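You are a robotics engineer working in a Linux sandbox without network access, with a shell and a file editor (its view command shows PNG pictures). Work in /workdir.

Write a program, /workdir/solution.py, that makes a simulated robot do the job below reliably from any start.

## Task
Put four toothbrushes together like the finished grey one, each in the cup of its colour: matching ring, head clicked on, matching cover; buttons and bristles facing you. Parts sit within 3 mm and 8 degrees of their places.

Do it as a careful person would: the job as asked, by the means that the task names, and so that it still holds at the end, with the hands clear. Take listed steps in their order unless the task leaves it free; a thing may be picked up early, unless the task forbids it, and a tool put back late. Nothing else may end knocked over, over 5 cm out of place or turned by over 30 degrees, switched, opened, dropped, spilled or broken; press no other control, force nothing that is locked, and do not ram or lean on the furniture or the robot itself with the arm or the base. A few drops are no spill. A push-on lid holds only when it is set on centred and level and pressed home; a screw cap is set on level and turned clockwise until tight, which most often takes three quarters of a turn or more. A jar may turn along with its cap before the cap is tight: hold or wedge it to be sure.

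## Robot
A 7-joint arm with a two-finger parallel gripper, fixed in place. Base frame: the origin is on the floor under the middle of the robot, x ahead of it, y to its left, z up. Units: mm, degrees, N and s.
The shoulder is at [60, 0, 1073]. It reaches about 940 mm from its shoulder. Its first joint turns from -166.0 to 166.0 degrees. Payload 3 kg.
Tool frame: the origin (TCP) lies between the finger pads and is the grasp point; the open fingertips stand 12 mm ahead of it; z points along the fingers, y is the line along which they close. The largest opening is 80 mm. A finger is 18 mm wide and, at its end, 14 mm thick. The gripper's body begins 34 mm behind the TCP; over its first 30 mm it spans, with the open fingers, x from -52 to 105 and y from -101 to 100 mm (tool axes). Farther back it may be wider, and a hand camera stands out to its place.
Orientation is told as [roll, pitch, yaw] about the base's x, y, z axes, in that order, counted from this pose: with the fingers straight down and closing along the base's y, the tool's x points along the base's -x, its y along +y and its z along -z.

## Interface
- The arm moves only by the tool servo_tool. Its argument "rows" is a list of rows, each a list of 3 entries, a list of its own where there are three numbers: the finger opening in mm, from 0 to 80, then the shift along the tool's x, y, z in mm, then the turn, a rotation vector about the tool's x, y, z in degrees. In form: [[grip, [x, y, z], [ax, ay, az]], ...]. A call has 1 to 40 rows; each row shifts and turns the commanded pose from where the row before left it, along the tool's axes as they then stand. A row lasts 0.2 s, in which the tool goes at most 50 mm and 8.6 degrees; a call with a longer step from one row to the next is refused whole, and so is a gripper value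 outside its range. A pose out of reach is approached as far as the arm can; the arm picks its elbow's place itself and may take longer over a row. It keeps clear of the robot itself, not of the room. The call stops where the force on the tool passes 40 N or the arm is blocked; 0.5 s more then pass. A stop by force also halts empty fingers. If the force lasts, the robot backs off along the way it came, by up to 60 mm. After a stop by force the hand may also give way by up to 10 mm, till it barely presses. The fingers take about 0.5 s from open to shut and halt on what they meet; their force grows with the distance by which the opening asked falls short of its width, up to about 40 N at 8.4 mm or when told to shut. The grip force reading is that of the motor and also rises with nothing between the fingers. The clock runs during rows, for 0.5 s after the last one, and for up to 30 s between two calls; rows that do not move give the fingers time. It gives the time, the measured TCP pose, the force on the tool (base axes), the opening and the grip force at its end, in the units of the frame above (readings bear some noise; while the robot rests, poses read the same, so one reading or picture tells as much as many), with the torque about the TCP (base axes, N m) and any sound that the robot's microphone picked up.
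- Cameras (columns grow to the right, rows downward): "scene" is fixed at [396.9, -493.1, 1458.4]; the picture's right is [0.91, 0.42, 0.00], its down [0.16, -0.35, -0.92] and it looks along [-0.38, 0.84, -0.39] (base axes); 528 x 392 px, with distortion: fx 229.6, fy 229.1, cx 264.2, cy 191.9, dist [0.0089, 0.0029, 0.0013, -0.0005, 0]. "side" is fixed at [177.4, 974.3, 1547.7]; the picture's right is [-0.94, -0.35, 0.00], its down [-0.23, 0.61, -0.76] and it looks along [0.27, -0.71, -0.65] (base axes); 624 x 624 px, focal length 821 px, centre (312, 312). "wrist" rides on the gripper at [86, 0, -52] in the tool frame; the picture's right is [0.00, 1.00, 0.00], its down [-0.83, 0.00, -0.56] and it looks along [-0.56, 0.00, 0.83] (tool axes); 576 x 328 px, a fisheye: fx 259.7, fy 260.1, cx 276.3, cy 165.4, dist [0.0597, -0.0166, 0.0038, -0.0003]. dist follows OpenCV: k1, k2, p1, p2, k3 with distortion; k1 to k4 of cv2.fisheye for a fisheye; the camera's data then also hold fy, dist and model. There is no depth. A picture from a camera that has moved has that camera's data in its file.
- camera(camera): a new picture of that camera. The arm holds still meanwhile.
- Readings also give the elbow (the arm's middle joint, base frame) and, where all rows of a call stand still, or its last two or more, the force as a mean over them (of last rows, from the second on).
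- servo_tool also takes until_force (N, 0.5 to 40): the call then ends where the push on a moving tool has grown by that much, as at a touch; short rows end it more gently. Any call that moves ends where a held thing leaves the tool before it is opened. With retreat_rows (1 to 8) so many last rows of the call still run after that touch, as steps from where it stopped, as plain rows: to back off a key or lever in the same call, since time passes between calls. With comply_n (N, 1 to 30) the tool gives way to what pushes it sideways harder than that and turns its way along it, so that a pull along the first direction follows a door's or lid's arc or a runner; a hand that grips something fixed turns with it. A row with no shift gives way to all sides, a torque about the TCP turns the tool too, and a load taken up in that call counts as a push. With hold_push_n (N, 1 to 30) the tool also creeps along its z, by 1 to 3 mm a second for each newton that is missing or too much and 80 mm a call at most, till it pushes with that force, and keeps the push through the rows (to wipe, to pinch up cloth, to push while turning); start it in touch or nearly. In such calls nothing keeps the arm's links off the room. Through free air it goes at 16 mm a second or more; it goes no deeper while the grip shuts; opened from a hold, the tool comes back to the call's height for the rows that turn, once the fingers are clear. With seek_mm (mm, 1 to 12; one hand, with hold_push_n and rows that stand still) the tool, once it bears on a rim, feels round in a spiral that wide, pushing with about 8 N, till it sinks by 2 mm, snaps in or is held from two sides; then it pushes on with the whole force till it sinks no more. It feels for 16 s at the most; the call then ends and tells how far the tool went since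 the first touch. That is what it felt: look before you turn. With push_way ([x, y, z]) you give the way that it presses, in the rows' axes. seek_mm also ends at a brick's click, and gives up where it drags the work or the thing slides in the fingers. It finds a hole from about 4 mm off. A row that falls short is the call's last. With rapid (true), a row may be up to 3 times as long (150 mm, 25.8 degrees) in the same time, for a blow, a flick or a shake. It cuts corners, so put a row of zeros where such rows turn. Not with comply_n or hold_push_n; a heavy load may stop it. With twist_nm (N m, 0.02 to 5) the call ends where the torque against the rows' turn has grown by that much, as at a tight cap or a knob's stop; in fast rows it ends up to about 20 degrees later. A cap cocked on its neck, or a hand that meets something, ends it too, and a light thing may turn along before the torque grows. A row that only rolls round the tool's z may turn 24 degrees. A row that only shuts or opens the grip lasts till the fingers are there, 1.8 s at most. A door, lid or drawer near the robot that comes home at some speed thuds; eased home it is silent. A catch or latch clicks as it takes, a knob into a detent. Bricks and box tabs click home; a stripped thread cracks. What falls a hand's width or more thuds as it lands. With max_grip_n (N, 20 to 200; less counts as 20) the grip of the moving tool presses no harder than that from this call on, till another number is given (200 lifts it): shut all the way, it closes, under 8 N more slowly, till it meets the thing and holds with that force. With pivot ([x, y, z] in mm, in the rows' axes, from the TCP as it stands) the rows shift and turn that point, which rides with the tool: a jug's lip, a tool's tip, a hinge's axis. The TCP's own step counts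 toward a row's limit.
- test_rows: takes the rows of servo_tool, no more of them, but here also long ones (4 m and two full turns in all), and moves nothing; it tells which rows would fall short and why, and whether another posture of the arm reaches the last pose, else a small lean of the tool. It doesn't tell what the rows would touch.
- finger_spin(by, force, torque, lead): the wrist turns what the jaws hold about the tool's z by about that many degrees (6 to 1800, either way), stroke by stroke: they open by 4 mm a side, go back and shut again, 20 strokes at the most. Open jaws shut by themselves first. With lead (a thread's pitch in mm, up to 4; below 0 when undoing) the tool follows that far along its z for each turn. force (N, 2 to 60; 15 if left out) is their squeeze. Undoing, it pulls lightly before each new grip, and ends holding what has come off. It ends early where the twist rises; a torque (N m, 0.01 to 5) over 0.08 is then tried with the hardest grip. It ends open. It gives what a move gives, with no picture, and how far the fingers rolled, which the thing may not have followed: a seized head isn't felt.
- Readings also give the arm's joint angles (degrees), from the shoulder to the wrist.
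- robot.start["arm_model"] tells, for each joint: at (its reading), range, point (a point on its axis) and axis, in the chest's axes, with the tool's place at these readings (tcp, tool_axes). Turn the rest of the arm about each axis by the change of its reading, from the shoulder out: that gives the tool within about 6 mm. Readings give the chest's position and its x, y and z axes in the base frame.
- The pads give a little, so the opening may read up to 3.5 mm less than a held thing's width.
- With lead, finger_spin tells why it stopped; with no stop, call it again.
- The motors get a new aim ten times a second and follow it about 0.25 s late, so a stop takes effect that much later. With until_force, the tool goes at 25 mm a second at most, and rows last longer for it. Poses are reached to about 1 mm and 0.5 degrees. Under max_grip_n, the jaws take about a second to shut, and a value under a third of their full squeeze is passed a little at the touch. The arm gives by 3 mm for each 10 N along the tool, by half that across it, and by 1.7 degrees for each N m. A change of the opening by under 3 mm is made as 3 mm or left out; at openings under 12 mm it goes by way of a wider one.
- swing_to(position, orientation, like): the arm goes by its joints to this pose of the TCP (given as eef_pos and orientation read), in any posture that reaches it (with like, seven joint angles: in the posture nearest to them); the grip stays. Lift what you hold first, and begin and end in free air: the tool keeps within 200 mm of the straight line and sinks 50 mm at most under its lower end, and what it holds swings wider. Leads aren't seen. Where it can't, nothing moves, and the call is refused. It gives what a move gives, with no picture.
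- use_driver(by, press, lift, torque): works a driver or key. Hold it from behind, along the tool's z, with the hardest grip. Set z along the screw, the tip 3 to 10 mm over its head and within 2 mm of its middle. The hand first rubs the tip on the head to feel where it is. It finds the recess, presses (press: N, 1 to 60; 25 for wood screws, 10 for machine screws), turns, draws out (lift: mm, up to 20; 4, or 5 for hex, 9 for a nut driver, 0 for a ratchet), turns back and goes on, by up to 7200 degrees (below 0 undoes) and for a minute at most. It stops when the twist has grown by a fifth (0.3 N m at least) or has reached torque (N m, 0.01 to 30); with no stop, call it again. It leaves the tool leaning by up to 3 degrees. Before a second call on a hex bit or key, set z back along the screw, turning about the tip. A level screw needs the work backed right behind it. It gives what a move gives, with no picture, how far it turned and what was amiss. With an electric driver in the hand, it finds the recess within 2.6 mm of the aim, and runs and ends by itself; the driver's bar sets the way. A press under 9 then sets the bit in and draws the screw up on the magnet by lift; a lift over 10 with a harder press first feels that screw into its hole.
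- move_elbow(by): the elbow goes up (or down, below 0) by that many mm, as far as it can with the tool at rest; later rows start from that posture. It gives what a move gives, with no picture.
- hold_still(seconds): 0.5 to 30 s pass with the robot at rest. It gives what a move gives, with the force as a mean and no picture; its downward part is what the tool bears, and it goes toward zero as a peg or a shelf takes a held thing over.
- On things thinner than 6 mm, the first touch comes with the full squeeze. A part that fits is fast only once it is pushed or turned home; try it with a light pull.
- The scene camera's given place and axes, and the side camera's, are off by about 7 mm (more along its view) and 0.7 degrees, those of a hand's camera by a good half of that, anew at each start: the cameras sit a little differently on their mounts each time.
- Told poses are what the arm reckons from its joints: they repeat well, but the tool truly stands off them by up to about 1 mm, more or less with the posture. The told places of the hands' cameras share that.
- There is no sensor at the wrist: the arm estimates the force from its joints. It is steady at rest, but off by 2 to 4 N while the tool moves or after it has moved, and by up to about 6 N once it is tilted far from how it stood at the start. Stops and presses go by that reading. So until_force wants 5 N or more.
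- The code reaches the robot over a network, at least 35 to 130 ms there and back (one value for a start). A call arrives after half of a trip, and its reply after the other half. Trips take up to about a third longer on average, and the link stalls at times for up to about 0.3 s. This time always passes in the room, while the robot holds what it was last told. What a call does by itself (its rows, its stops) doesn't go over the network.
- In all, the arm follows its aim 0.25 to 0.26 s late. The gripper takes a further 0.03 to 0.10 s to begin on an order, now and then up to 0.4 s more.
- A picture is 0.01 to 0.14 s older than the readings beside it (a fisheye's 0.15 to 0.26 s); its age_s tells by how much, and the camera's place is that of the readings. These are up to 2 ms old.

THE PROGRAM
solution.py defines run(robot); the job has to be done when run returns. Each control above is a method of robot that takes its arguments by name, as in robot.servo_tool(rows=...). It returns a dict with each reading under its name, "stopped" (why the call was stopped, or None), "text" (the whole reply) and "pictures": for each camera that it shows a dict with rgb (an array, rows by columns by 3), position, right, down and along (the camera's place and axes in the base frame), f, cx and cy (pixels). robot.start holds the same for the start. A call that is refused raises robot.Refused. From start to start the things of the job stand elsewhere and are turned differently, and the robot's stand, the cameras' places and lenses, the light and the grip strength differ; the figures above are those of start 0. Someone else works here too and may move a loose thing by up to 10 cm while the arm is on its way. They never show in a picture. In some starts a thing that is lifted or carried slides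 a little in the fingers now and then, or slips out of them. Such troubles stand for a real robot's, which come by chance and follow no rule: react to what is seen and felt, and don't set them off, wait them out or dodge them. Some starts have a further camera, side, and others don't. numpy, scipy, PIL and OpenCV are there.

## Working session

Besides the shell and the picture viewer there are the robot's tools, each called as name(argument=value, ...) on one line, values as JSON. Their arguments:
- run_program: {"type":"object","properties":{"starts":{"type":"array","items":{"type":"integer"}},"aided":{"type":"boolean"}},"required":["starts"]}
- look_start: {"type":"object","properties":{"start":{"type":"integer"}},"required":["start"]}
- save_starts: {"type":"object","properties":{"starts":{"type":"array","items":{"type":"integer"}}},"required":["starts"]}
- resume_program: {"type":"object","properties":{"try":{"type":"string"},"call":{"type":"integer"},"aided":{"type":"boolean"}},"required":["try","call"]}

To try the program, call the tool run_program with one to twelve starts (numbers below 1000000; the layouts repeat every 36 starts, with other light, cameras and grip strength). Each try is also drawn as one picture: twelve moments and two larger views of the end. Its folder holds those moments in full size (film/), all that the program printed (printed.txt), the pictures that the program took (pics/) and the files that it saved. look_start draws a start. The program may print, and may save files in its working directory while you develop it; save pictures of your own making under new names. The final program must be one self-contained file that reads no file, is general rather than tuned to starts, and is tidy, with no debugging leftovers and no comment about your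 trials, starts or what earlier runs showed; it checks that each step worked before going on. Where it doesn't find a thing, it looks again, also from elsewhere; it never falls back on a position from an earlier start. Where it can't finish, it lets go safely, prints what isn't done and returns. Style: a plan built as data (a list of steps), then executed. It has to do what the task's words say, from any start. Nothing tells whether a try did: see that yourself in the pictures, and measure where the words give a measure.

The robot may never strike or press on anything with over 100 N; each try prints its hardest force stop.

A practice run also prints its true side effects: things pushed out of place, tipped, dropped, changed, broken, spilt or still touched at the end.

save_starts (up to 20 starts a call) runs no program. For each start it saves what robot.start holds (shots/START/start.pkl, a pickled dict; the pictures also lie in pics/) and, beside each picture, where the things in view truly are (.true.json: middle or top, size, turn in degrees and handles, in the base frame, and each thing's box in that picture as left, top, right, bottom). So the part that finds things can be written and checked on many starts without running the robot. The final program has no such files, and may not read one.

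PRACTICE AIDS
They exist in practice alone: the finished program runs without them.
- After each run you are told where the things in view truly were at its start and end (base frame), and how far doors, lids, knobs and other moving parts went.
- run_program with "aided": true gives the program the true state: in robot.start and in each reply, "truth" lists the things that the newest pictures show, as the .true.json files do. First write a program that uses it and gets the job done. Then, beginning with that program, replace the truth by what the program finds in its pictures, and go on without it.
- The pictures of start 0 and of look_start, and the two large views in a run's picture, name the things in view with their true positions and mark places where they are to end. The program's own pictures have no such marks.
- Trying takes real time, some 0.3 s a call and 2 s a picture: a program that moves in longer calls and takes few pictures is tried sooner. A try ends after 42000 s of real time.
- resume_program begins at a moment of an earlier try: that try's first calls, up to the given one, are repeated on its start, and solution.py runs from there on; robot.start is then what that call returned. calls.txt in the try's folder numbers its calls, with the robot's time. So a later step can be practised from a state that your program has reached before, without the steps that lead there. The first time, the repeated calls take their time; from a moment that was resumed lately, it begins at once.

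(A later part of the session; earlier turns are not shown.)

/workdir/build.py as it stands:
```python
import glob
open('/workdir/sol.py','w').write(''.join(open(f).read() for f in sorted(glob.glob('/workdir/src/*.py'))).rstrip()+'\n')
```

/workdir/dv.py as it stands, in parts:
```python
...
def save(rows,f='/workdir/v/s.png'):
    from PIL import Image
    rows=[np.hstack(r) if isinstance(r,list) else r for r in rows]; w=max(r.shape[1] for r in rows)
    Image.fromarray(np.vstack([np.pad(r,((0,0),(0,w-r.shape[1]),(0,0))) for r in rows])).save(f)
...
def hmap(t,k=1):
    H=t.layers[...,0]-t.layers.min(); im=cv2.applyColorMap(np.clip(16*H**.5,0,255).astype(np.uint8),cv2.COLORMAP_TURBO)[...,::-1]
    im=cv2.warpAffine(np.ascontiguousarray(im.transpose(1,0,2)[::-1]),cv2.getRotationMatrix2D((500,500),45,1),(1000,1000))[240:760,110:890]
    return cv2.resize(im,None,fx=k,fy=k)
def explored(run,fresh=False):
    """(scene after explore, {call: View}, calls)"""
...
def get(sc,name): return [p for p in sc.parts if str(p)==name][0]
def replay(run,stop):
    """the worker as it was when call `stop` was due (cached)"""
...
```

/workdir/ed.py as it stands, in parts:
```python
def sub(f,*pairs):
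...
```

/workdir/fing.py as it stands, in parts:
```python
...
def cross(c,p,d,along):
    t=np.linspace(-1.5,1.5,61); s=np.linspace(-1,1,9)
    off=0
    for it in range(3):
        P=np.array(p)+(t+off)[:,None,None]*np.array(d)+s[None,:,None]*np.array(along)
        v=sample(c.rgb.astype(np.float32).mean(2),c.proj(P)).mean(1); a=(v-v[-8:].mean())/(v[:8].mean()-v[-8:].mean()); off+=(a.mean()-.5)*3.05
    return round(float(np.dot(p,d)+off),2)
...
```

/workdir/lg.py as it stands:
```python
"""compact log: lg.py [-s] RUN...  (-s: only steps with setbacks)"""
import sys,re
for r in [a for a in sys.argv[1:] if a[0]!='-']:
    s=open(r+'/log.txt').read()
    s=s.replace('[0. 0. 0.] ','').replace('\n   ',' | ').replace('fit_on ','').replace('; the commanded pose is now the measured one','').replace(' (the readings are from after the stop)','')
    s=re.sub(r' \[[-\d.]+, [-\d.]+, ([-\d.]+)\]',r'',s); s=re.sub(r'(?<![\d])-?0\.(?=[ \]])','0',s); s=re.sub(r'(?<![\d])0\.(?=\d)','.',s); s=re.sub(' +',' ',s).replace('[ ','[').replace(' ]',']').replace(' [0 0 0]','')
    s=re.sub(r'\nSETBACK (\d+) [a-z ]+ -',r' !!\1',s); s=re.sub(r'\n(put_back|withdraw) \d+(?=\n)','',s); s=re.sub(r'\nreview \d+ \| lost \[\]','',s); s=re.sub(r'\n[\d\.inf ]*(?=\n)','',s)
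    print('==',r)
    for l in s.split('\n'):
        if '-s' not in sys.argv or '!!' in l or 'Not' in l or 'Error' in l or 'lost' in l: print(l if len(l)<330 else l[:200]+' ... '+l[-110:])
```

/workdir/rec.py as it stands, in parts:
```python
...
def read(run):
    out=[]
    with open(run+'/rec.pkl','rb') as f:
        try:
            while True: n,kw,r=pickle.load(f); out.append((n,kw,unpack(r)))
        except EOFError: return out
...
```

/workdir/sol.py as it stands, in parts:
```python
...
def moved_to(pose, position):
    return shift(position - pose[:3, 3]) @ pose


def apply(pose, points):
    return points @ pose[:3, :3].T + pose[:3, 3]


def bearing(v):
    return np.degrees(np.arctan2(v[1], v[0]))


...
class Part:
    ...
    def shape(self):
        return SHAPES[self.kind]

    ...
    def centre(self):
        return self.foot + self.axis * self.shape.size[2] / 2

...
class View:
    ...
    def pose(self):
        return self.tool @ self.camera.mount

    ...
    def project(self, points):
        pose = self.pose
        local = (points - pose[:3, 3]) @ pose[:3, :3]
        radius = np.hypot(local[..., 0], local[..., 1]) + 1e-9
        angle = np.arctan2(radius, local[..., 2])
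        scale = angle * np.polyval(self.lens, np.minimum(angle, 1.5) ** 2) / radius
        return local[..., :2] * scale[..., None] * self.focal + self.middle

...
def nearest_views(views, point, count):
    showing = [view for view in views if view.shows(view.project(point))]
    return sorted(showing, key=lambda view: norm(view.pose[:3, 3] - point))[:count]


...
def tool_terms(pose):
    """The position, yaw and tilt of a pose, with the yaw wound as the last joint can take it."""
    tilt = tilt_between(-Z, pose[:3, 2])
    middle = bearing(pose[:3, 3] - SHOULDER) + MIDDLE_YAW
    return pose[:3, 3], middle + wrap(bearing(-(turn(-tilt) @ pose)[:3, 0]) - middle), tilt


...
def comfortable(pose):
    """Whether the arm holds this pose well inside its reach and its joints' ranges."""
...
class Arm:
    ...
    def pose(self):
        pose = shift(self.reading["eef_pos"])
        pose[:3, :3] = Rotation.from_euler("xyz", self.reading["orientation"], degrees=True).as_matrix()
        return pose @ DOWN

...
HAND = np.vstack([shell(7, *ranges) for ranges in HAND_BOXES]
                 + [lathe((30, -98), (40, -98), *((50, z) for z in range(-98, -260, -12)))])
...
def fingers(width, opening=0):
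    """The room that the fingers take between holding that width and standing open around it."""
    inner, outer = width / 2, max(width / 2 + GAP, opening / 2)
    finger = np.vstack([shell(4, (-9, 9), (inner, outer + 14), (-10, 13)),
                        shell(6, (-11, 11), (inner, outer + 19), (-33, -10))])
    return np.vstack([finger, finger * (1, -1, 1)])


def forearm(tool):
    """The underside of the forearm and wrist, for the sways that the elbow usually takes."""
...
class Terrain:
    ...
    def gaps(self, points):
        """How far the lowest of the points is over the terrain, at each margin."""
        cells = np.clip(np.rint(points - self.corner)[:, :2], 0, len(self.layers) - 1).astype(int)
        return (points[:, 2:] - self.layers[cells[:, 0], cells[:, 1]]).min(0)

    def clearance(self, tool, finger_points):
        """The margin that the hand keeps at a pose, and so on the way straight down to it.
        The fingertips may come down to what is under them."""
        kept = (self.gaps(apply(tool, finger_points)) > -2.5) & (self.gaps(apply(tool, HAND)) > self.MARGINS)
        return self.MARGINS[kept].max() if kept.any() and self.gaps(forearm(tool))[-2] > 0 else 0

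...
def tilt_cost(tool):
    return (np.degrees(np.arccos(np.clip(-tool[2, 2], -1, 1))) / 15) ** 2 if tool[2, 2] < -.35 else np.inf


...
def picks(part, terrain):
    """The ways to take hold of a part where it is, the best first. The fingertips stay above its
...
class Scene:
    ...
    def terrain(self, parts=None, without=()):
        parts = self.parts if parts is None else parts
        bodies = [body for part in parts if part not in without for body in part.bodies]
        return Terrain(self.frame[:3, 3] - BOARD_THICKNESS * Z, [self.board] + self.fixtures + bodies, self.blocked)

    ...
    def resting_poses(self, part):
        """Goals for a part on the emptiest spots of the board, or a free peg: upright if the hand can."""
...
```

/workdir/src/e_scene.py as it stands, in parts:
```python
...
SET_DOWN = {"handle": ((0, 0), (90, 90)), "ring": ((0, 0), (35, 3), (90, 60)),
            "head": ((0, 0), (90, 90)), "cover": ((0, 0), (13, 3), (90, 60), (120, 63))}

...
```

```bash
cd /workdir && python lg.py -s runs/024_start{12,49,14,15,18,20,21}; python lg.py runs/024_start47 | cut -c1-260 | head -90
```

```text
== runs/024_start12
== runs/024_start49
== runs/024_start14
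== runs/024_start15
blue handle blue 39 | grasp 42 134 [(1, 10), (0, 10)] | w 21.8 !!49 the arm fell short (stopped in row 9: the held thing left the tool)
blue cover blue 288 | grasp 7 16 [(161, 0), (-45, 0)] | w 20.6 !!297 the arm fell short (stopped in row 11: the held thing left the tool)
== runs/024_start18
== runs/024_start20
== runs/024_start21
== runs/024_start47
explore 0
bha:43 yha:26 bri:27 pha:26 yri:8 bhe:9 tha:26 pri:39@7 yhe:8 bco:34@3 tri:23 phe:6 yco:33@6 the:6 pco:6 tco:27@15 
blue handle blue 39 | grasp 43 134 [(0, 10), (0, 10)] | w 21.6 | short .1 | seen .64 [.8 -.9 -.5]
yellow handle yellow 57 | grasp 26 116 [(120, 40), (120, 40)] | w 24.0 | short 1.1 | seen .73 [-.2 -.3 -.1]
blue ring blue 75 | grasp 27 15 [(213, 10), (180, 10)] | w 18.1 | track .64 [-.4 -.5 0] | short .5 | seen .43 [.3 -.2 .6]
set_aside blue cover 92 | grasp 16 14 [(59, 0), (45, 0)] | w 17.6
pink handle pink 109 | grasp 26 116 [(120, 40), (120, 40)] | w 23.8 | short 1.3 | seen .73 [-.4 -.4 .1]
yellow ring yellow 127 | grasp 8 14 [(60, 0), (90, 0)] | w 17.3 | track .74 [-.3 -.2 0] | short .8 | seen .54 [.2 .2 0]
square blue 144 | track .8 [0 .1 0] | spin -.0
white head blue 146 | grasp 9 68 [(45, 0), (45, 0)] | w 11.9 | track .47 | short 6.6 | short 6.4 | push 20 snap | seen .43 [0 -.4 -.1]
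set_aside yellow cover 166 | grasp 59 16 [(120, 20), (180, 57)] | w 17.3
teal handle teal 187 | grasp 26 116 [(120, 40), (120, 40)] | w 24.0 | short .8 | seen .65 [0 -.2 -.2]
set_aside pink ring 205 | grasp 24 14 [(49, 9), (39, 4)] | w 17.0
pink ring pink 226 | grasp 9 14 [(50, 0), (95, 0)] | w 17.8 | track .74 [-.3 -.1 0] | short .5 | seen .47 [.2 .2 .7]
square yellow 246 | track .86 [.2 -.1 0] | spin .5
white head yellow 248 | grasp 8 68 [(189, 0), (45, 0)] | w 11.9 | track .63 [.3 -.2 0] | short 6.5 | short 6.7 | push 20 snap | seen .18 [-.1 -.3 -.2]
blue cover blue 268 | grasp 7 16 [(136, 0), (135, 0)] | w 20.5 | short .4 | seen .8 [0 -.7 .3] [0 0 -2.]
teal ring teal 288 | grasp 23 16 [(210, 20), (90, 20)] | w 18.1 | track .74 [0 -.1 0] | short 1.0 | seen .5 [.1 0 .6]
square pink 305 | track .81 [.2 -.1 0] | spin .6
white head pink 307 | grasp 6 68 [(45, 0), (45, 0)] | w 11.9 | track .64 [.2 -.2 0] | short 6.8 | short 6.9 | push 20 snap | seen .49 [.1 0 .1]
yellow cover yellow 327 | grasp 6 16 [(91, 0), (135, 0)] | w 20.8 | short 24.5 | short 24.4 | short 24.3 | short 24.5 | short 24.6 | short 24.6 | short 24.4 | short 24.2 | short 24.4 | short 24.4 | sh ... ort 25.6 | short 25.9 | short 25.8 | short 24.4 | short
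yco:6 the:6 pco:6 tco:26@3 
yellow cover yellow 437 | grasp 6 16 [(90, 0), (135, 0)] | w 20.5 | short 24.0 | short 24.1 | short 24.0 | short 24.1 | short 24.1 | short 24.3 | short 24.1 | short 24.2 | short 24.2 | short 24.1 | sh ... ort 25.2 | short 25.4 | short 25.4 | short 25.3 | short
yco:6 the:6 pco:6 tco:26@3 
yellow cover yellow 547 | grasp 6 16 [(91, 0), (135, 0)] | w 20.5 | short 24.1 | short 24.2 | short 24.0 | short 24.0 | short 26.2 | short 26.2 | short 23.8 | short 24.0 | short 23.8 | short 23.7 | sh ... ort 24.7 | short 23.4 | short 23.4 | short 23.2 | short
yco:6 the:6 pco:6 tco:26@3 
yellow cover yellow 657 | grasp 6 16 [(90, 0), (135, 0)] | w 20.5 | short 23.9 | short 24.2 | short 24.2 | short 24.1 | short 24.0 | short 23.9 | short 24.0 | short 24.1 | short 23.9 | short 24.1 | sh ... ort 25.8 | short 25.7 | short 25.8 | short 25.6 | short
yco:6 the:6 pco:6 tco:27@3 
yellow cover yellow 767 | elbow 73 38 | grasp 6 16 [(91, 0), (135, 0)] | w 20.8 | short 24.4 | short 24.4 | short 24.1 | short 24.3 | short 26.5 | short 26.4 | short 24.2 | short 24.2 | short 24.1 | s ... ort 25.7 | short 25.4 | short 25.5 | short 25.8 | short
yco:6 the:6 pco:6 tco:27@3 
yellow cover yellow 878 | grasp 6 16 [(91, 0), (135, 0)] | w 20.5 | short 23.7 | short 23.6 | short 23.5 | short 23.7 | short 25.6 | short 25.7 | short 23.6 | short 23.6 | short 23.8 | short 23.4 | sh ... ort 24.2 | short 23.6 | short 23.2 | short 23.1 | short
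yco:6 the:6 pco:6 tco:26@3 
yellow cover yellow 988 | grasp 6 16 [(91, 0), (135, 0)] | w 20.5 | short 24.0 | short 24.0 | short 24.3 | short 24.1 | short 23.9 | short 24.1 | short 24.0 | short 24.2 | short 24.1 | short 23.9 | sh ... rt 25.8 | short 25.6 | short 25.6 | short 25.3 | short 
yco:6 the:6 pco:6 tco:26@3 
yellow cover yellow 1098 | grasp 6 16 [(92, 0), (135, 0)] | w 20.5 | short 23.9 | short 23.8 | short 23.8 | short 23.7 | short 23.7 | short 23.8 | short 23.6 | short 23.6 | short 23.8 | short 23.9 | s ... rt 24.7 | short 24.5 | short 24.4 | short 24.0 | short 
yco:6 the:6 pco:6 tco:26@3 
yellow cover yellow 1208 | elbow 75 43 | grasp 6 16 [(92, 0), (135, 0)] | w 20.8 | short 24.6 | short 24.4 | short 24.5 | short 24.4 | short 26.4 | short 26.8 | short 24.6 | short 24.5 | short 24.7 |  ... rt 26.0 | short 26.2 | short 26.3 | short 24.7 | short 
yco:6 the:6 pco:6 tco:27@3 
yellow cover yellow 1319 | grasp 6 16 [(92, 0), (135, 0)] | w 20.5 | short 23.7 | short 23.6 | short 23.6 | short 23.7 | short 25.6 | short 25.6 | short 23.4 | short 23.3 | short 23.5 | short 23.5 | s ... rt 25.3 | short 25.1 | short 25.1 | short 24.7 | short 
yco:6 the:6 pco:6 tco:27@3 
yellow cover yellow 1429 | grasp 6 16 [(93, 0), (135, 0)] | w 20.5 | short 24.2 | short 24.2 | short 24.0 | short 24.1 | short 24.1 | short 24.2 | short 25.6 | short 24.0 | short 26.1 | short 26.0 | s ... rt 25.5 | short 25.3 | short 25.4 | short 25.6 | short 
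the:6 pco:6 tco:26@2 
square teal 1539 | track .82 [.2 0 0] | spin .3
white head teal 1541 | elbow 80 49 | grasp 6 68 [(45, 0), (45, 0)] | w 11.9 | track .53 [.1 -.1 0] | short 7.0 | short 6.8 | push 20 snap | seen .44 [-.4 -.6 -.3]
pink cover pink 1562 | grasp 6 16 [(135, 0), (135, 0)] | w 20.5 | short .4 | seen .86 [-.1 -.4 1.2]
set_aside teal cover 1579 | grasp 10 16 [(94, 13), (60, 10)] | w 20.5
teal cover teal 1600 | grasp 6 16 [(59, 0), (135, 0)] | w 20.5 | short 24.5 | short 24.5 | short 24.5 | short 24.5 | short 24.5 | short 24.6 | short 24.5 | short 24.5 | short 24.4 | short 24.5 | short .5 | seen .77 [-.1 -.6 1.6] [0 0 -4.]
Not done: the yellow brush lacks its cover.
```

```bash
cd /workdir && cat tl.py; python tl.py runs/024_start47 0 270 -c | cut -c1-230 | grep -i "head" | head -30
```

```text
"""timeline of a recording: tl.py RUN [from [to]] ; -c only changes of truth"""
import sys,rec,numpy as np
np.set_printoptions(suppress=True,linewidth=200,precision=1,legacy='1.25')
a=[x for x in sys.argv[1:] if x[0]!='-']; C=rec.read(a[0]); lo=int(a[1]) if len(a)>1 else 0; hi=int(a[2]) if len(a)>2 else 9999
known=[]
for i,(n,kw,r) in enumerate(C):
    show=lo<=i<=hi
    if show and '-c' not in sys.argv:
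        if 'eef_pos' in r: print(i,n[:5],len(kw.get('rows',[])),kw.get('until_force',''),'t',r['t'],r['eef_pos'],r['orientation'],'F',r['ft_force'],'w',r['gripper_width'],r['grasp_force'],r.get('stopped') or '',r.get('heard') or '')
        else: print(i,n, r.get('would fall short',''))
    elif show and (r.get('heard') or r.get('stopped') and 'until_force' not in kw): print(i,r.get('heard'),r.get('stopped'))
    for t in r.get('truth',[]) if n in('camera','start') else []:
        if not any(k in t['name'] for k in('handle','ring','cover','head')): continue
        c=np.array(t.get('centre',t.get('middle')))
        if not any(k==t['name'] and np.linalg.norm(c-p)<1.8 and abs(y-t['yaw'])<2.5 for k,p,y in known):
            known.append((t['name'],c,t['yaw']))
            if show and i>38: print('     ',i,t['name'],c,{k:v for k,v in t.items() if k in('yaw','tilt')})
      157 brush head [468. 427. 959.] {'yaw': -45.0, 'tilt': 0}
      159 brush head [ 632.  243. 1112.] {'yaw': -45.0, 'tilt': 0}
      166 brush head [ 631.  242. 1062.] {'yaw': -45.0, 'tilt': 0}
      259 brush head [427. 468. 960.] {'yaw': -81.0, 'tilt': 2}
      261 brush head [ 601.  284. 1112.] {'yaw': 135.0, 'tilt': 2}
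      268 brush head [ 599.  281. 1062.] {'yaw': 135.0, 'tilt': 0}
```

```bash
cd /workdir && python lg.py runs/024_start15 | cut -c1-260 | head -50; grep -n -i "force" runs/024_start15/calls.txt | grep -v until_force | head; cat runs/024_start15/printed.txt | head
```

```text
== runs/024_start15
explore 0
bha:42 yha:27 bri:18 pha:27 yri:39@4 bhe:8 tha:27 pri:8 yhe:6 bco:7 tri:8 phe:6 yco:12 the:6 pco:6 tco:23@3 
blue handle blue 39 | grasp 42 134 [(1, 10), (0, 10)] | w 21.8 !!49 the arm fell short (stopped in row 9: the held thing left the tool)
bha:42 yha:27 bri:19 pha:27 yri:40@4 bhe:8 tha:27 pri:8 yhe:6 bco:7 tri:8 phe:6 yco:12 the:6 pco:6 tco:23@3 
blue handle blue 80 | grasp 42 134 [(1, 10), (0, 10)] | w 21.8 | short .6 | seen .64 [.1 -.3 -.6]
yellow handle yellow 98 | grasp 27 116 [(151, 40), (150, 40)] | w 24.0 | short -.7 | seen .7 [-.1 -.9 -.1]
blue ring blue 116 | grasp 19 15 [(-30, 10), (0, 10)] | w 17.0 | track .44 [-.3 -.1 0] | short .8 | seen .55 [-.2 .2 0]
set_aside teal cover 133 | grasp 5 16 [(39, 0), (30, 0)] | w 20.6
pink handle pink 150 | grasp 27 116 [(151, 40), (150, 40)] | w 23.8 | short 1.8 | seen .63 [-.7 -.5 .4]
set_aside yellow ring 168 | grasp 26 12 [(133, 15), (31, 5)] | w 18.1
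yellow ring yellow 189 | grasp 9 14 [(20, 0), (5, 0)] | w 17.3 | track .66 [0 -1.1 0] | short .3 | seen .48 [-.3 .3 .2]
square blue 209 | track .93 [-.4 .5 0] | spin -1.0
white head blue 211 | grasp 8 68 [(46, 0), (45, 0)] | w 12.0 | track .48 | short 5.7 | short 5.7 | push 20 snap | seen .45 [0 -.8 -.3]
teal handle teal 231 | grasp 27 116 [(136, 40), (135, 40)] | w 24.5 | short -.0 | seen .67 [-.3 -.2 -.1]
pink ring pink 249 | grasp 8 14 [(60, 0), (90, 0)] | w 18.2 | track .75 [-.7 .1 0] | short .0 | seen .49 [.2 .2 0]
square yellow 266 | track 1.0 [0 .1 0] | spin -.4
white head yellow 268 | grasp 6 68 [(46, 0), (45, 0)] | w 12.0 | track .68 | short 4.5 | short 4.6 | push 20 snap | seen .46 [-.2 -.4 -.2]
blue cover blue 288 | grasp 7 16 [(161, 0), (-45, 0)] | w 20.6 !!297 the arm fell short (stopped in row 11: the held thing left the tool)
bco:28@0 tri:8 phe:6 yco:11 the:6 pco:6 tco:6 
set_aside blue cover 328 | grasp 78 16 [(41, 10), (90, 10)] | w 17.6 | grasp 78 23 [(90, 10), (90, 10)] | w 17.6 | grasp 78 23 [(90, 10), (90, 10)] | w 17.6
blue cover blue 391 | grasp 47 23 [(90, 25), (45, 65)] | w 17.6 | short 24.0 | short 24.0 | short 23.9 | short 23.5 | short 23.9 | short 24.2 | short 23.8 | short 23.8 | short 26.2 | short 25.8 | short 25.8 | short 25.7 | short -.4 | seen .88 [.2 -.5 -.1] [0 0
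teal ring teal 430 | grasp 8 14 [(60, 0), (90, 0)] | w 18.2 | track .72 [-.3 .2 0] | short .3 | seen .51 [-.2 -.2 -.6]
square pink 447 | track .97 [.1 -.1 0] | spin .4
white head pink 449 | grasp 6 68 [(46, 0), (45, 0)] | w 12.0 | track .63 [.1 0 0] | short 5.8 | short 5.7 | push 20 snap | seen .47 [-.3 -.1 .1]
yellow cover yellow 469 | grasp 11 23 [(-6, 0), (45, 0)] | w 17.6 | short .2 | seen .97 [-.7 .1 0] [0 0 -2.]
square teal 486 | track .94 [.3 -.2 0] | spin .2
white head teal 488 | grasp 6 68 [(46, 0), (45, 0)] | w 12.0 | track .69 [.1 0 0] | short 6.2 | short 6.2 | push 20 snap | seen .44 [-.7 -.2 .1]
pink cover pink 508 | grasp 6 16 [(130, 0), (135, 0)] | w 20.6 | short .7 | seen .91 [0 -.3 0] [0 0 2.]
teal cover teal 525 | grasp 6 16 [(31, 0), (135, 0)] | w 20.6 | hold .97 .58 [-.1 .1 -1.5] [0 -.1 0] | short 1.0 | seen .97 [-.2 0 .3] [0 0 1.]
```

```bash
cd /workdir && python tl.py runs/024_start47 244 268 | cut -c1-200; python - <<'E'
import rec,numpy as np
C=rec.read('runs/024_start47')
for i in (0,20,30,145,247,251,253,255,257,259):
    n,kw,r=C[i]
    print(i,n,[(t['centre'] if 'centre' in t else t['middle'],t['yaw']) for t in r.get('truth',[]) if 'head' in t['name']])
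E
cat dv.py pv.py
```

```text
244 servo 4  t 486.2 [563.5, 316.0, 1024.9] [-0.3, -0.1, 95.1] F [0.1, -0.9, 1.4] w 30.0 0.1  
245 servo 8  t 488.4 [563.6, 314.9, 1075.0] [-0.2, -0.1, 95.1] F [1.0, 0.8, 0.0] w 30.0 0.1  
246 camera 
      246 marker ring [ 563.  316. 1015.] {'yaw': 17.0, 'tilt': 0}
247 servo 16  t 492.4 [555.6, 238.2, 1037.3] [0.1, 0.2, 45.3] F [0.4, 0.7, 1.5] w 30.0 0.0  
248 camera 
249 test_rows 
250 servo 19  t 497.3 [430.5, 468.0, 981.4] [0.0, 0.0, 118.9] F [1.1, 0.3, -0.6] w 24.8 0.1  
251 camera 
252 servo 14  t 500.8 [430.7, 468.3, 985.5] [0.0, 0.2, -170.7] F [2.1, 0.9, 1.1] w 24.8 0.0  
253 camera 
254 servo 9 6 t 503.4 [430.5, 468.6, 961.1] [-0.1, -0.1, -171.1] F [1.3, -0.2, 1.7] w 24.8 0.0  
255 servo 9 6 t 505.7 [430.4, 469.2, 936.8] [-0.1, -0.1, -171.1] F [0.8, -0.2, 1.5] w 24.8 0.1  
256 servo 4  t 507.7 [430.4, 469.0, 936.8] [0.0, -0.1, -171.1] F [1.0, -0.1, 1.1] w 11.9 19.3  
257 servo 4  t 509.0 [430.4, 469.0, 936.8] [0.0, -0.1, -171.1] F [0.9, -0.2, 1.4] w 11.9 18.7  
258 servo 9  t 511.6 [430.3, 468.7, 986.3] [0.0, -0.1, -171.1] F [1.3, 1.3, 0.4] w 11.9 19.2  
259 camera 
      259 brush head [427. 468. 960.] {'yaw': -81.0, 'tilt': 2}
260 servo 25  t 517.4 [598.4, 281.5, 1138.4] [0.0, -0.1, 45.5] F [0.0, 1.0, 0.9] w 11.9 18.8  
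261 camera 
      261 brush head [ 601.  284. 1112.] {'yaw': 135.0, 'tilt': 2}
262 servo 9 6 t 520.0 [598.7, 279.5, 1116.0] [0.0, -0.1, 45.0] F [0.2, -0.1, 2.4] w 11.9 19.3  
263 servo 12 8 t 522.5 [598.7, 280.2, 1094.6] [0.0, -0.1, 45.0] F [-0.3, 0.8, 2.6] w 11.9 19.1 stopped in row 10: the force on the tool changed by as much as was asked; the commanded pose now lies on 
264 servo 7 8 t 523.9 [598.8, 280.3, 1094.8] [0.0, -0.1, 45.0] F [0.8, 1.4, 1.5] w 11.9 18.9 stopped in row 4: the force on the tool changed by as much as was asked; the commanded pose now lies on the
265 servo 10 20 t 525.9 [598.6, 280.5, 1087.9] [-0.1, -0.1, 45.0] F [1.1, -0.5, 1.5] w 11.9 18.6 stopped in row 7: the force on the tool changed by as much as was asked; the commanded pose now lies on
266 servo 4  t 527.4 [598.2, 279.5, 1087.9] [-0.1, -0.1, 45.0] F [0.0, -0.7, 0.2] w 24.0 0.0  
267 servo 8  t 529.6 [598.0, 280.1, 1137.8] [-0.1, -0.1, 45.0] F [0.3, 0.2, -0.1] w 24.0 0.0  
268 camera 
      268 brush head [ 599.  281. 1062.] {'yaw': 135.0, 'tilt': 0}
0 start [([350.0, 546.0, 910.0], -45.0), ([389.0, 507.0, 910.0], -45.0), ([429.0, 467.0, 910.0], -45.0), ([468.0, 427.0, 910.0], -45.0)]
20 servo_tool [([350.0, 546.0, 910.0], -45.0), ([389.0, 507.0, 910.0], -45.0), ([429.0, 467.0, 910.0], -45.0), ([468.0, 427.0, 910.0], -45.0)]
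30 servo_tool [([350.0, 546.0, 910.0], -45.0), ([389.0, 507.0, 910.0], -45.0), ([429.0, 467.0, 910.0], -45.0), ([468.0, 427.0, 910.0], -45.0)]
145 servo_tool [([350.0, 546.0, 910.0], -45.0), ([389.0, 507.0, 910.0], -45.0), ([429.0, 467.0, 910.0], -45.0), ([468.0, 428.0, 910.0], -45.0)]
247 servo_tool [([350.0, 546.0, 910.0], -45.0), ([389.0, 507.0, 910.0], -45.0), ([429.0, 467.0, 910.0], -45.0), ([631.0, 242.0, 1062.0], -45.0)]
251 camera [([350.0, 546.0, 910.0], -45.0), ([389.0, 507.0, 910.0], -45.0), ([429.0, 467.0, 910.0], -45.0), ([631.0, 242.0, 1062.0], -45.0)]
253 camera [([350.0, 546.0, 910.0], -45.0), ([389.0, 507.0, 910.0], -45.0), ([429.0, 467.0, 910.0], -45.0), ([631.0, 242.0, 1062.0], -45.0)]
255 servo_tool [([350.0, 546.0, 910.0], -45.0), ([389.0, 507.0, 910.0], -45.0), ([429.0, 467.0, 910.0], -45.0), ([631.0, 242.0, 1062.0], -45.0)]
257 servo_tool [([350.0, 546.0, 910.0], -45.0), ([389.0, 507.0, 910.0], -45.0), ([427.0, 468.0, 910.0], -81.0), ([631.0, 242.0, 1062.0], -45.0)]
259 camera [([350.0, 546.0, 910.0], -45.0), ([389.0, 507.0, 910.0], -45.0), ([427.0, 468.0, 960.0], -81.0), ([631.0, 242.0, 1062.0], -45.0)]
"""dev helpers on recordings"""
import build,sys,time,pickle,glob,rec
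from sol import *
import sol
np.set_printoptions(suppress=True,linewidth=200,precision=2,legacy='1.25')
L=pickle.load(open('/workdir/layouts.pkl','rb'))
def cmp(p,s,truth=None):
    c=p.foot+p.axis*(165.5/2 if p.kind=='handle' else p.shape.size[2]/2)
    if p.kind=='head': c=c-p.pose[:3,1]*2.5
    T=[t for t in (truth or L[s%36]) if p.kind in t['name']]
    if not T: return c
    t=min(T,key=lambda t:norm(t['centre']-c)); return '%s tilt %.0f/%d yaw %.0f/%d'%((c-t['centre']).round(1),np.degrees(np.arccos(min(1,p.axis[2]))),t['tilt'],bearing(p.pose[:3,0]),t['yaw'])
def overlay(v,p,size=50,k=6,held=False,reach=2):
    c=v.project(p.centre); o=c-size/2
    im=cv2.warpAffine(v.rgb,np.array([[k,0,-o[0]*k],[0,k,-o[1]*k]],float),(int(size*k),int(size*k)),flags=cv2.INTER_CUBIC)
    for col,piece in [(p.tint,b) for b in p.shape.pieces+(p.shape.extras if p.tint=='pale' else [])]+[m[:2] for m in p.shape.marks if p.kind=='head' and facing(p,m,v)>.3]:
        P,q,n=v.outline(apply(p.pose,piece)); e,ok=v.edges(q,n,col,reach); w=held|((P-p.foot)@p.axis>p.shape.hidden)
        for a,b,f,ww in zip(q,q+e[:,None]*n,ok,w):
            cv2.circle(im,((a-o)*k).astype(int),1,(255,255,255) if ww else (0,0,0),-1)
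            if f and ww: cv2.circle(im,((b-o)*k).astype(int),1,(255,0,0),-1)
    return im
def save(rows,f='/workdir/v/s.png'):
    from PIL import Image
    rows=[np.hstack(r) if isinstance(r,list) else r for r in rows]; w=max(r.shape[1] for r in rows)
    Image.fromarray(np.vstack([np.pad(r,((0,0),(0,w-r.shape[1]),(0,0))) for r in rows])).save(f)
def scene(run,stop=None):
    sc=Scene(Arm(rec.Player(run,stop))); sc.seen=[]; look=sc.look
    def lk(): v=look(); v.n=sc.arm.robot.n; sc.seen.append(v); return v
    sc.look=lk; return sc
def hmap(t,k=1):
    H=t.layers[...,0]-t.layers.min(); im=cv2.applyColorMap(np.clip(16*H**.5,0,255).astype(np.uint8),cv2.COLORMAP_TURBO)[...,::-1]
    im=cv2.warpAffine(np.ascontiguousarray(im.transpose(1,0,2)[::-1]),cv2.getRotationMatrix2D((500,500),45,1),(1000,1000))[240:760,110:890]
    return cv2.resize(im,None,fx=k,fy=k)
def explored(run,fresh=False):
    """(scene after explore, {call: View}, calls)"""
    import os; f=run+'/sc.pkl'
    if fresh or not os.path.exists(f):
        sc=scene(run); sc.explore(); del sc.look,sc.seen; [v._tints.clear() for v in sc.first_sight[0]]; sc.arm=None; pickle.dump(sc,open(f,'wb'))
    sc=pickle.load(open(f,'rb')); C=rec.read(run); V={}; w=80
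    for i,(n,kw,r) in enumerate(C):
        w=r.get('gripper_width',w)
        if n=='camera': V[i]=View(r['pictures']['wrist'],w,sc.camera); V[i].truth=r.get('truth')
    return sc,V,C
def get(sc,name): return [p for p in sc.parts if str(p)==name][0]
def replay(run,stop):
    """the worker as it was when call `stop` was due (cached)"""
    import os; f=f'{run}/w{stop}.pkl'
    if not os.path.exists(f):
        keep=[]; init=Worker.__init__
        def spy(s,r): init(s,r); keep.append(s)
        Worker.__init__=spy
        try: sol.run(rec.Player(run,stop))
        except rec.End as e: print('end',e)
        w=keep[0]; w.arm.robot=None; [v._tints.clear() for v in w.scene.first_sight[0]]; pickle.dump(w,open(f,'wb'))
    return pickle.load(open(f,'rb'))
def show(p,w,n=3): return [(round(x.cost),x.hold[:3,3].round(0),[(round(t[1]), round(norm(t[2]))) for t in [tool_terms(g@x.hold) for g in (p.pose,x.goal) if g is not None]]) for x in w[:n]]
"""pv.py RUN n n n ... : wrist pictures of those calls"""
import sys,rec,numpy as np,cv2
from PIL import Image
C=rec.read(sys.argv[1]); ims=[]
for n in sys.argv[2:]:
    im=C[int(n)][2]['pictures']['wrist']['rgb'].copy(); cv2.putText(im,n,(5,20),0,.6,(255,255,0),2); ims.append(im)
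k=2 if len(ims) in(2,4) else min(3,len(ims))
while len(ims)%k: ims.append(ims[0]*0)
Image.fromarray(np.vstack([np.hstack(ims[i:i+k]) for i in range(0,len(ims),k)])).save('v/s.png')
```

```bash
cd /workdir && python tl.py runs/024_start15 288 430 -c | cut -c1-200
```

```text
      288 brush head [ 702.  312. 1062.] {'yaw': -45.0, 'tilt': 0}
297 None stopped in row 11: the held thing left the tool; the commanded pose is now the measured one
      302 bristle cover [412. 544. 878.] {'yaw': 131.0, 'tilt': 90}
      342 bristle cover [412. 514. 928.] {'yaw': 131.0, 'tilt': 90}
      344 bristle cover [541. 468. 928.] {'yaw': -180.0, 'tilt': 90}
      352 bristle cover [542. 468. 878.] {'yaw': 180.0, 'tilt': 90}
      363 bristle cover [543. 468. 928.] {'yaw': 180.0, 'tilt': 90}
382 None stopped in row 1: the force on the tool passed its limit at 40 N (the readings are from after the stop); the commanded pose is now the measured one
      384 bristle cover [541. 467. 928.] {'yaw': 180.0, 'tilt': 90}
      394 bristle cover [541. 466. 878.] {'yaw': 180.0, 'tilt': 90}
      407 bristle cover [ 738.  279. 1141.] {'yaw': 135.0, 'tilt': 0}
      411 bristle cover [ 736.  278. 1116.] {'yaw': 135.0, 'tilt': 0}
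      430 bristle cover [ 736.  277. 1092.] {'yaw': 135.0, 'tilt': 1}
```

```bash
cd /workdir && python tl.py runs/024_start15 340 412 | cut -c1-170
```

```text
340 servo 4  t 695.8 [412.8, 546.0, 882.5] [0.0, -9.9, 40.7] F [0.3, 1.3, -0.7] w 17.6 18.2  
341 servo 13  t 699.0 [413.5, 514.9, 932.4] [0.1, -9.9, 40.6] F [-0.5, -0.1, -1.5] w 17.6 18.6  
342 camera 
      342 bristle cover [412. 514. 928.] {'yaw': 131.0, 'tilt': 90}
343 servo 16  t 703.0 [541.2, 469.8, 932.0] [-0.2, -10.2, 90.2] F [0.2, -1.6, -1.0] w 17.6 18.4  
344 camera 
      344 bristle cover [541. 468. 928.] {'yaw': -180.0, 'tilt': 90}
345 servo 18 6 t 707.2 [542.3, 469.6, 882.1] [0.1, -9.8, 89.7] F [-0.4, 0.1, -0.1] w 17.6 18.8 stopped in row 17: the force on the tool changed by as much as was asked; t
346 servo 4  t 708.6 [542.3, 469.6, 882.1] [0.1, -9.8, 89.7] F [0.1, 0.7, -0.9] w 29.6 0.1  
347 servo 8  t 710.8 [541.7, 469.6, 932.4] [0.1, -9.8, 89.7] F [-1.4, -0.5, -1.1] w 29.6 0.0  
348 servo 4  t 713.0 [541.6, 469.6, 932.3] [0.1, -9.8, 89.7] F [-1.4, -0.5, -1.1] w 0.0 29.1  
349 servo 4  t 714.8 [542.0, 469.5, 932.4] [0.1, -9.8, 89.7] F [-1.5, -0.6, -1.5] w 79.5 0.0  
350 test_rows 
351 servo 7  t 719.8 [542.0, 467.7, 927.2] [0.0, 0.0, 90.2] F [-0.8, -0.4, -0.7] w 30.7 0.1  
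352 camera 
      352 bristle cover [542. 468. 878.] {'yaw': 180.0, 'tilt': 90}
353 servo 25  t 725.6 [541.9, 467.6, 927.3] [0.1, 0.0, -19.9] F [-0.1, 0.5, -1.5] w 30.7 0.1  
354 camera 
355 servo 9  t 728.2 [542.0, 466.9, 927.4] [0.2, 0.0, -48.7] F [-0.3, 0.5, -1.8] w 30.7 0.0  
356 camera 
357 servo 29  t 734.9 [542.1, 475.8, 931.6] [0.2, -9.9, 89.8] F [-0.4, 0.1, -2.2] w 30.7 0.0  
358 camera 
359 servo 9 6 t 737.9 [541.5, 476.4, 907.0] [0.2, -9.8, 89.8] F [0.0, -0.2, -2.0] w 30.7 0.0  
360 servo 9 6 t 740.2 [543.0, 476.1, 881.7] [-0.1, -10.3, 89.8] F [-0.4, 0.5, -1.9] w 30.7 0.0  
361 servo 4  t 742.6 [542.9, 476.1, 881.6] [-0.1, -10.3, 89.8] F [-0.4, 0.6, -1.8] w 17.6 18.3  
362 servo 9  t 745.0 [543.2, 476.3, 931.5] [-0.1, -10.3, 89.8] F [0.6, -0.6, 0.3] w 17.6 18.5  
363 camera 
      363 bristle cover [543. 468. 928.] {'yaw': 180.0, 'tilt': 90}
364 servo 6  t 747.1 [541.9, 476.0, 931.5] [0.1, -9.9, 89.8] F [0.4, -0.9, -0.3] w 17.6 18.6  
365 camera 
366 servo 18 6 t 751.2 [541.0, 475.7, 881.4] [0.1, -9.8, 89.8] F [0.4, -1.4, 0.4] w 17.6 18.3 stopped in row 17: the force on the tool changed by as much as was asked; th
367 servo 4  t 752.8 [541.3, 475.8, 881.5] [0.1, -9.8, 89.8] F [0.7, -0.4, -0.4] w 29.6 0.0  
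368 servo 8  t 755.0 [542.2, 475.6, 931.5] [0.1, -9.9, 89.8] F [0.5, 0.9, -1.5] w 29.6 0.2  
369 servo 4  t 757.2 [542.1, 475.6, 931.5] [0.1, -9.9, 89.8] F [0.6, 0.9, -1.6] w 0.0 28.0  
370 servo 4  t 759.0 [542.1, 475.7, 931.5] [0.1, -9.9, 89.8] F [0.6, 1.0, -1.5] w 79.5 0.1  
371 test_rows 
372 servo 7  t 763.9 [541.2, 467.2, 928.0] [-0.5, -0.2, 90.2] F [0.3, 0.0, -2.2] w 30.7 0.2  
373 camera 
374 servo 18  t 768.3 [542.1, 467.0, 926.3] [0.4, -0.2, 160.0] F [0.0, 0.8, -0.5] w 30.7 0.0  
375 camera 
376 servo 37  t 776.6 [541.3, 467.3, 926.8] [0.2, -0.1, -49.0] F [0.2, 1.1, -0.6] w 30.7 0.1  
377 camera 
378 servo 29  t 783.2 [542.1, 475.8, 931.5] [0.3, -10.3, 89.9] F [0.1, 1.2, -2.4] w 30.7 0.0  
379 camera 
380 servo 9 6 t 785.8 [541.0, 475.8, 907.8] [0.0, -9.6, 89.9] F [0.6, 1.3, -0.2] w 30.7 0.0  
381 servo 9 6 t 788.2 [541.1, 475.3, 882.6] [-0.2, -10.1, 90.0] F [0.5, 0.9, -2.5] w 30.7 0.1  
382 servo 4  t 789.5 [541.0, 475.7, 883.1] [-0.3, -10.2, 90.3] F [-0.8, 0.5, -2.4] w 17.6 18.7 stopped in row 1: the force on the tool passed its limit at 40 N (the readi
383 servo 9  t 791.9 [541.3, 476.2, 933.0] [-0.3, -10.2, 90.3] F [-0.3, 0.2, -0.6] w 17.6 18.3  
384 camera 
      384 bristle cover [541. 467. 928.] {'yaw': 180.0, 'tilt': 90}
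385 servo 6  t 794.0 [542.4, 475.9, 932.1] [-0.1, -9.7, 90.3] F [-0.5, 1.2, -1.1] w 17.6 18.7  
386 camera 
387 servo 17 6 t 797.8 [541.3, 475.5, 882.7] [0.2, -10.3, 89.7] F [0.0, 0.6, -1.8] w 17.6 18.7 stopped in row 16: the force on the tool changed by as much as was asked; t
388 servo 4  t 799.2 [541.3, 475.5, 882.7] [0.2, -10.3, 89.7] F [0.1, 0.9, -2.1] w 29.6 0.0  
389 servo 8  t 801.4 [540.9, 476.1, 932.6] [0.2, -10.3, 89.7] F [0.3, 0.1, -1.4] w 29.6 0.0  
390 servo 4  t 803.6 [540.9, 476.1, 932.6] [0.2, -10.3, 89.8] F [0.4, 0.1, -1.3] w 0.0 28.7  
391 servo 4  t 805.4 [540.9, 476.1, 932.6] [0.2, -10.3, 89.8] F [0.4, 0.1, -1.4] w 80.0 0.0  
392 test_rows 
393 servo 7  t 810.0 [542.4, 467.1, 927.7] [-0.1, 0.2, 89.7] F [-0.4, 0.9, -0.2] w 29.1 0.0  
394 camera 
      394 bristle cover [541. 466. 878.] {'yaw': 180.0, 'tilt': 90}
395 servo 18  t 814.4 [541.4, 467.7, 927.0] [0.1, 0.0, 160.3] F [-0.5, 0.5, 0.1] w 29.1 0.0  
396 camera 
397 servo 36  t 822.5 [542.4, 467.4, 927.4] [0.0, 0.3, -48.7] F [-0.3, 1.5, -0.5] w 29.1 0.0  
398 camera 
399 servo 30  t 829.3 [541.6, 476.4, 932.2] [-0.1, 25.0, 89.7] F [0.5, -0.8, -2.3] w 29.1 0.1  
400 camera 
401 servo 9 6 t 831.9 [541.1, 474.3, 908.5] [-0.1, 25.1, 90.3] F [-0.6, -1.6, -1.6] w 29.1 0.1  
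402 servo 9 6 t 834.3 [540.4, 475.1, 883.3] [-0.1, 25.1, 89.8] F [0.1, -0.2, -1.9] w 29.1 0.0  
403 servo 4  t 836.3 [540.3, 475.1, 883.4] [-0.1, 25.1, 89.8] F [0.2, -0.2, -1.9] w 17.6 18.4  
404 servo 9  t 838.8 [540.2, 475.5, 933.6] [-0.1, 25.1, 89.8] F [-0.4, -0.2, -1.1] w 17.6 18.5  
405 camera 
406 servo 24  t 844.4 [733.7, 275.1, 1148.9] [0.4, -64.6, 45.0] F [2.1, 0.5, -4.4] w 17.6 18.7  
407 camera 
      407 bristle cover [ 738.  279. 1141.] {'yaw': 135.0, 'tilt': 0}
408 servo 7 6 t 846.5 [732.5, 273.6, 1132.4] [-0.3, -65.2, 45.6] F [1.5, 1.1, -2.2] w 17.6 18.8  
409 servo 13 8 t 848.4 [732.0, 273.8, 1123.5] [0.7, -65.0, 44.2] F [1.1, 1.3, -1.0] w 17.6 18.5 stopped in row 6: the force on the tool changed by as much as was asked; t
410 servo 11 8 t 849.9 [731.6, 274.2, 1123.5] [-0.4, -65.2, 45.8] F [1.6, 0.4, -0.1] w 17.6 18.1 stopped in row 4: the force on the tool changed by as much as was asked; 
411 camera 
      411 bristle cover [ 736.  278. 1116.] {'yaw': 135.0, 'tilt': 0}
412 servo 11 8 t 851.5 [732.4, 274.8, 1123.4] [0.1, -64.8, 45.3] F [0.8, -0.2, -0.6] w 17.6 18.5 stopped in row 4: the force on the tool changed by as much as was asked; 
```

```bash
cd /workdir && cp -r src bak/src024 && cat > t40.py <<'E'
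from dv import *
w=replay('runs/024_start15',350); sc=w.scene
p=get(sc,'blue cover'); print(p.centre,p.axis)
ways=picks(p,sc.terrain(without=[p])); print(len(ways))
print(sorted({(round(tool_terms(p.pose@x.hold)[1]/10)*10,round(tool_terms(p.pose@x.hold)[2]@np.cross(Z,p.axis))) for x in ways if x.exact}))
G=sc.resting_poses(p); print(len(G), {tuple(replace(p,pose=g.pose).centre.round()[:2]) for g in G})
T=sc.terrain(without=[p])
from collections import Counter
c=Counter()
for x in ways:
    for g in G:
        if g.cost<10:
            t=g.pose@x.hold
            if tilt_cost(t)==np.inf: c['tilt']+=1
            elif not comfortable(t): c['reach']+=1
            elif not T.clearance(t,fingers(x.width)):
                c['room',T.gaps(apply(t,fingers(x.width)))[0]>-2.5,T.gaps(apply(t,HAND))[0]>1,T.gaps(forearm(t))[-2]>0]+=1
            else: c['ok']+=1
print(c)
save([hmap(T)])
E
time python t40.py | tail -8
```

```text
   grasp 78 16 [(41, 10), (90, 10)]
   w 17.6
end call 350 test_rows
[541.81 467.29 877.31] [-0.  1.  0.]
182
[(0, 0), (90, -35), (90, -30), (90, -25), (90, -20), (90, -15), (90, -10), (90, 10), (90, 15), (90, 20), (90, 25), (90, 30), (180, 0)]
144 {(422.0, 533.0), (413.0, 524.0), (542.0, 467.0)}
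Counter({'tilt': 11916, 'reach': 800, ('room', True, False, True): 178, ('room', False, False, True): 176, ('room', True, False, False): 20, ('room', False, False, False): 14})
real	2m34.752s
user	2m32.955s
sys	0m2.922s
```

```bash
cd /workdir && python - <<'E'
import ed
ed.sub('src/e_scene.py','"cover": ((0, 0), (13, 3), (90, 60), (120, 63))','"cover": ((0, 0), (13, 3), (20, 12), (90, 60), (120, 63))')
E
cat ed.py; time python t40.py | tail -4
```

```text
def sub(f,*pairs):
    f='/workdir/src/'+f; s=open(f).read()
    for a,b in zip(pairs[::2],pairs[1::2]):
        if isinstance(a,tuple):
            i=s.index(a[0]); j=s.index(a[1],i+1) if a[1] else len(s); s=s[:i]+b+s[j:]
        else:
            assert s.count(a)==1,(s.count(a),a); s=s.replace(a,b)
    open(f,'w').write(s)
182
[(0, 0), (90, -35), (90, -30), (90, -25), (90, -20), (90, -15), (90, -10), (90, 10), (90, 15), (90, 20), (90, 25), (90, 30), (180, 0)]
144 {(422.0, 533.0), (413.0, 524.0), (542.0, 467.0)}
Counter({'tilt': 11916, 'reach': 800, ('room', True, False, True): 178, ('room', False, False, True): 176, ('room', True, False, False): 20, ('room', False, False, False): 14})Traceback (most recent call last):
  File "<stdin>", line 2, in <module>
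  File "/workdir/ed.py", line 2, in sub
    f='/workdir/src/'+f; s=open(f).read()
                           ~~~~^^^
FileNotFoundError: [Errno 2] No such file or directory: '/workdir/src/src/e_scene.py'

real	0m3.573s
user	0m3.565s
sys	0m0.189s
```

```bash
cd /workdir && python - <<'E'
import ed
ed.sub('e_scene.py','"cover": ((0, 0), (13, 3), (90, 60), (120, 63))','"cover": ((0, 0), (13, 3), (20, 12), (90, 60), (120, 63))')
E
sed -i 's/g.cost<10/g.cost<20/' t40.py; echo 'print(show(p,sc.moves(p,G),4))' >> t40.py; time python t40.py | tail -4
```

```text
[(0, 0), (90, -35), (90, -30), (90, -25), (90, -20), (90, -15), (90, -10), (90, 10), (90, 15), (90, 20), (90, 25), (90, 30), (180, 0)]
180 {(422.0, 533.0), (413.0, 524.0), (542.0, 467.0)}
Counter({'tilt': 16884, 'reach': 1843, ('room', False, False, True): 501, ('room', True, False, True): 351, ('room', True, False, False): 38, ('room', False, False, False): 37, 'ok': 2})
[(78, array([ 0.,  4., 23.]), [(90, 10), (90, 10)]), (78, array([-0.,  3., 14.]), [(0, 0), (60, 0)]), (79, array([ 0.,  4., 16.]), [(90, 10), (90, 10)]), (79, array([ 0.,  4., 16.]), [(90, 10), (90, 10)])]
real	0m7.511s
user	0m7.534s
sys	0m0.180s
```

View /workdir/v/s.png

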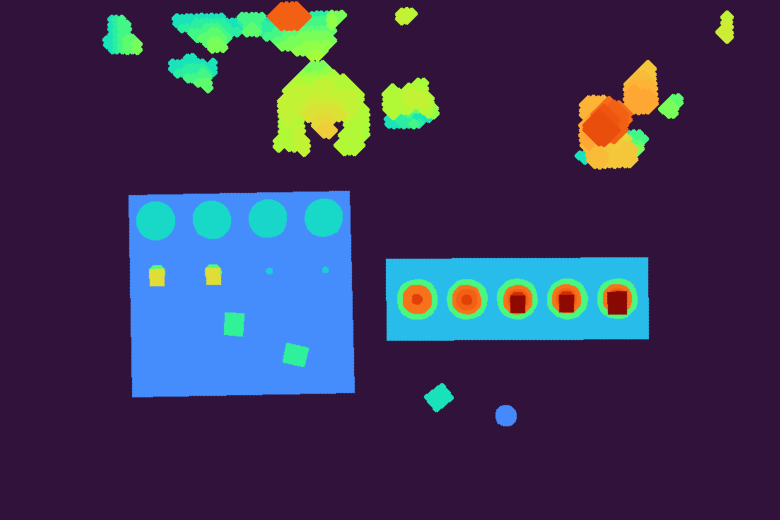

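```bash
cd /workdir && cat > t41.py <<'E'
from dv import *
sc,V,C=explored('runs/024_start47')
views=sc.first_sight[0]
H=[p for p in sc.loose if p.kind=='head']
for p in H: print(p.foot,bearing(p.pose[:3,0]),p.match)
p=[p for p in H if abs(bearing(p.pose[:3,0])+45)>20][0]
ims=[]
vs=nearest_views(views,p.centre,14)+[V[251],V[253]]
for v in vs:
    top=p.foot+72*Z; c=v.project(top); size=50 if v in views else 120; k=150/size; o=c-size/2
    im=cv2.warpAffine(v.rgb,np.array([[k,0,-o[0]*k],[0,k,-o[1]*k]],float),(150,150),flags=cv2.INTER_CUBIC)
    for q,col in((p,(255,0,0)),(replace(p,pose=moved_to(sc.frame,p.foot)),(0,255,0))):
        for a in v.project(apply(q.pose,p.shape.marks[0].corners)): cv2.circle(im,((a-o)*k).astype(int),1,col,-1)
    ims.append(im)
while len(ims)%6: ims.append(ims[0]*0)
save([ims[i:i+6] for i in range(0,len(ims),6)])
E
time python t41.py | tail -8
```

```text
[470.57 428.89 868.14] -44.92861195518565 0.5279195011337868
[430.82 468.06 868.15] 99.05422487062353 0.41606627499484644
[391.31 507.44 868.14] -44.92861195518565 0.4223447036472247
[352.   547.47 868.14] -44.92861195518565 0.3391530854766149
real	0m59.147s
user	0m58.430s
sys	0m1.882s
```

View /workdir/v/s.png

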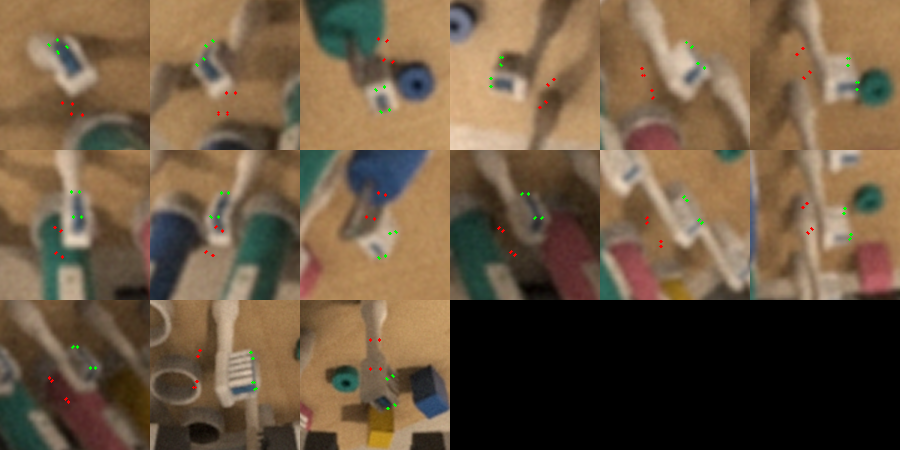

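```bash
cd /workdir && cat > t42.py <<'E'
from dv import *
for r in sys.argv[1:]:
    try: explored(r)
    except Exception as e: print(r,repr(e))
E
ls runs/02[234]*/sc.pkl; (OMP_NUM_THREADS=1 python t42.py runs/024_* runs/022_* > /tmp/a.log 2>&1 &) ; OMP_NUM_THREADS=1 timeout 570 python t42.py runs/023_* | tail; cat /tmp/a.log
```

```text
runs/022_start0/sc.pkl
runs/022_start1/sc.pkl
runs/022_start26/sc.pkl
runs/023_start10/sc.pkl
runs/023_start12/sc.pkl
runs/023_start14/sc.pkl
runs/023_start15/sc.pkl
runs/023_start16/sc.pkl
runs/023_start17/sc.pkl
runs/023_start4/sc.pkl
runs/023_start41/sc.pkl
runs/023_start42/sc.pkl
runs/023_start43/sc.pkl
runs/023_start47/sc.pkl
runs/023_start49/sc.pkl
runs/024_start47/sc.pkl
```

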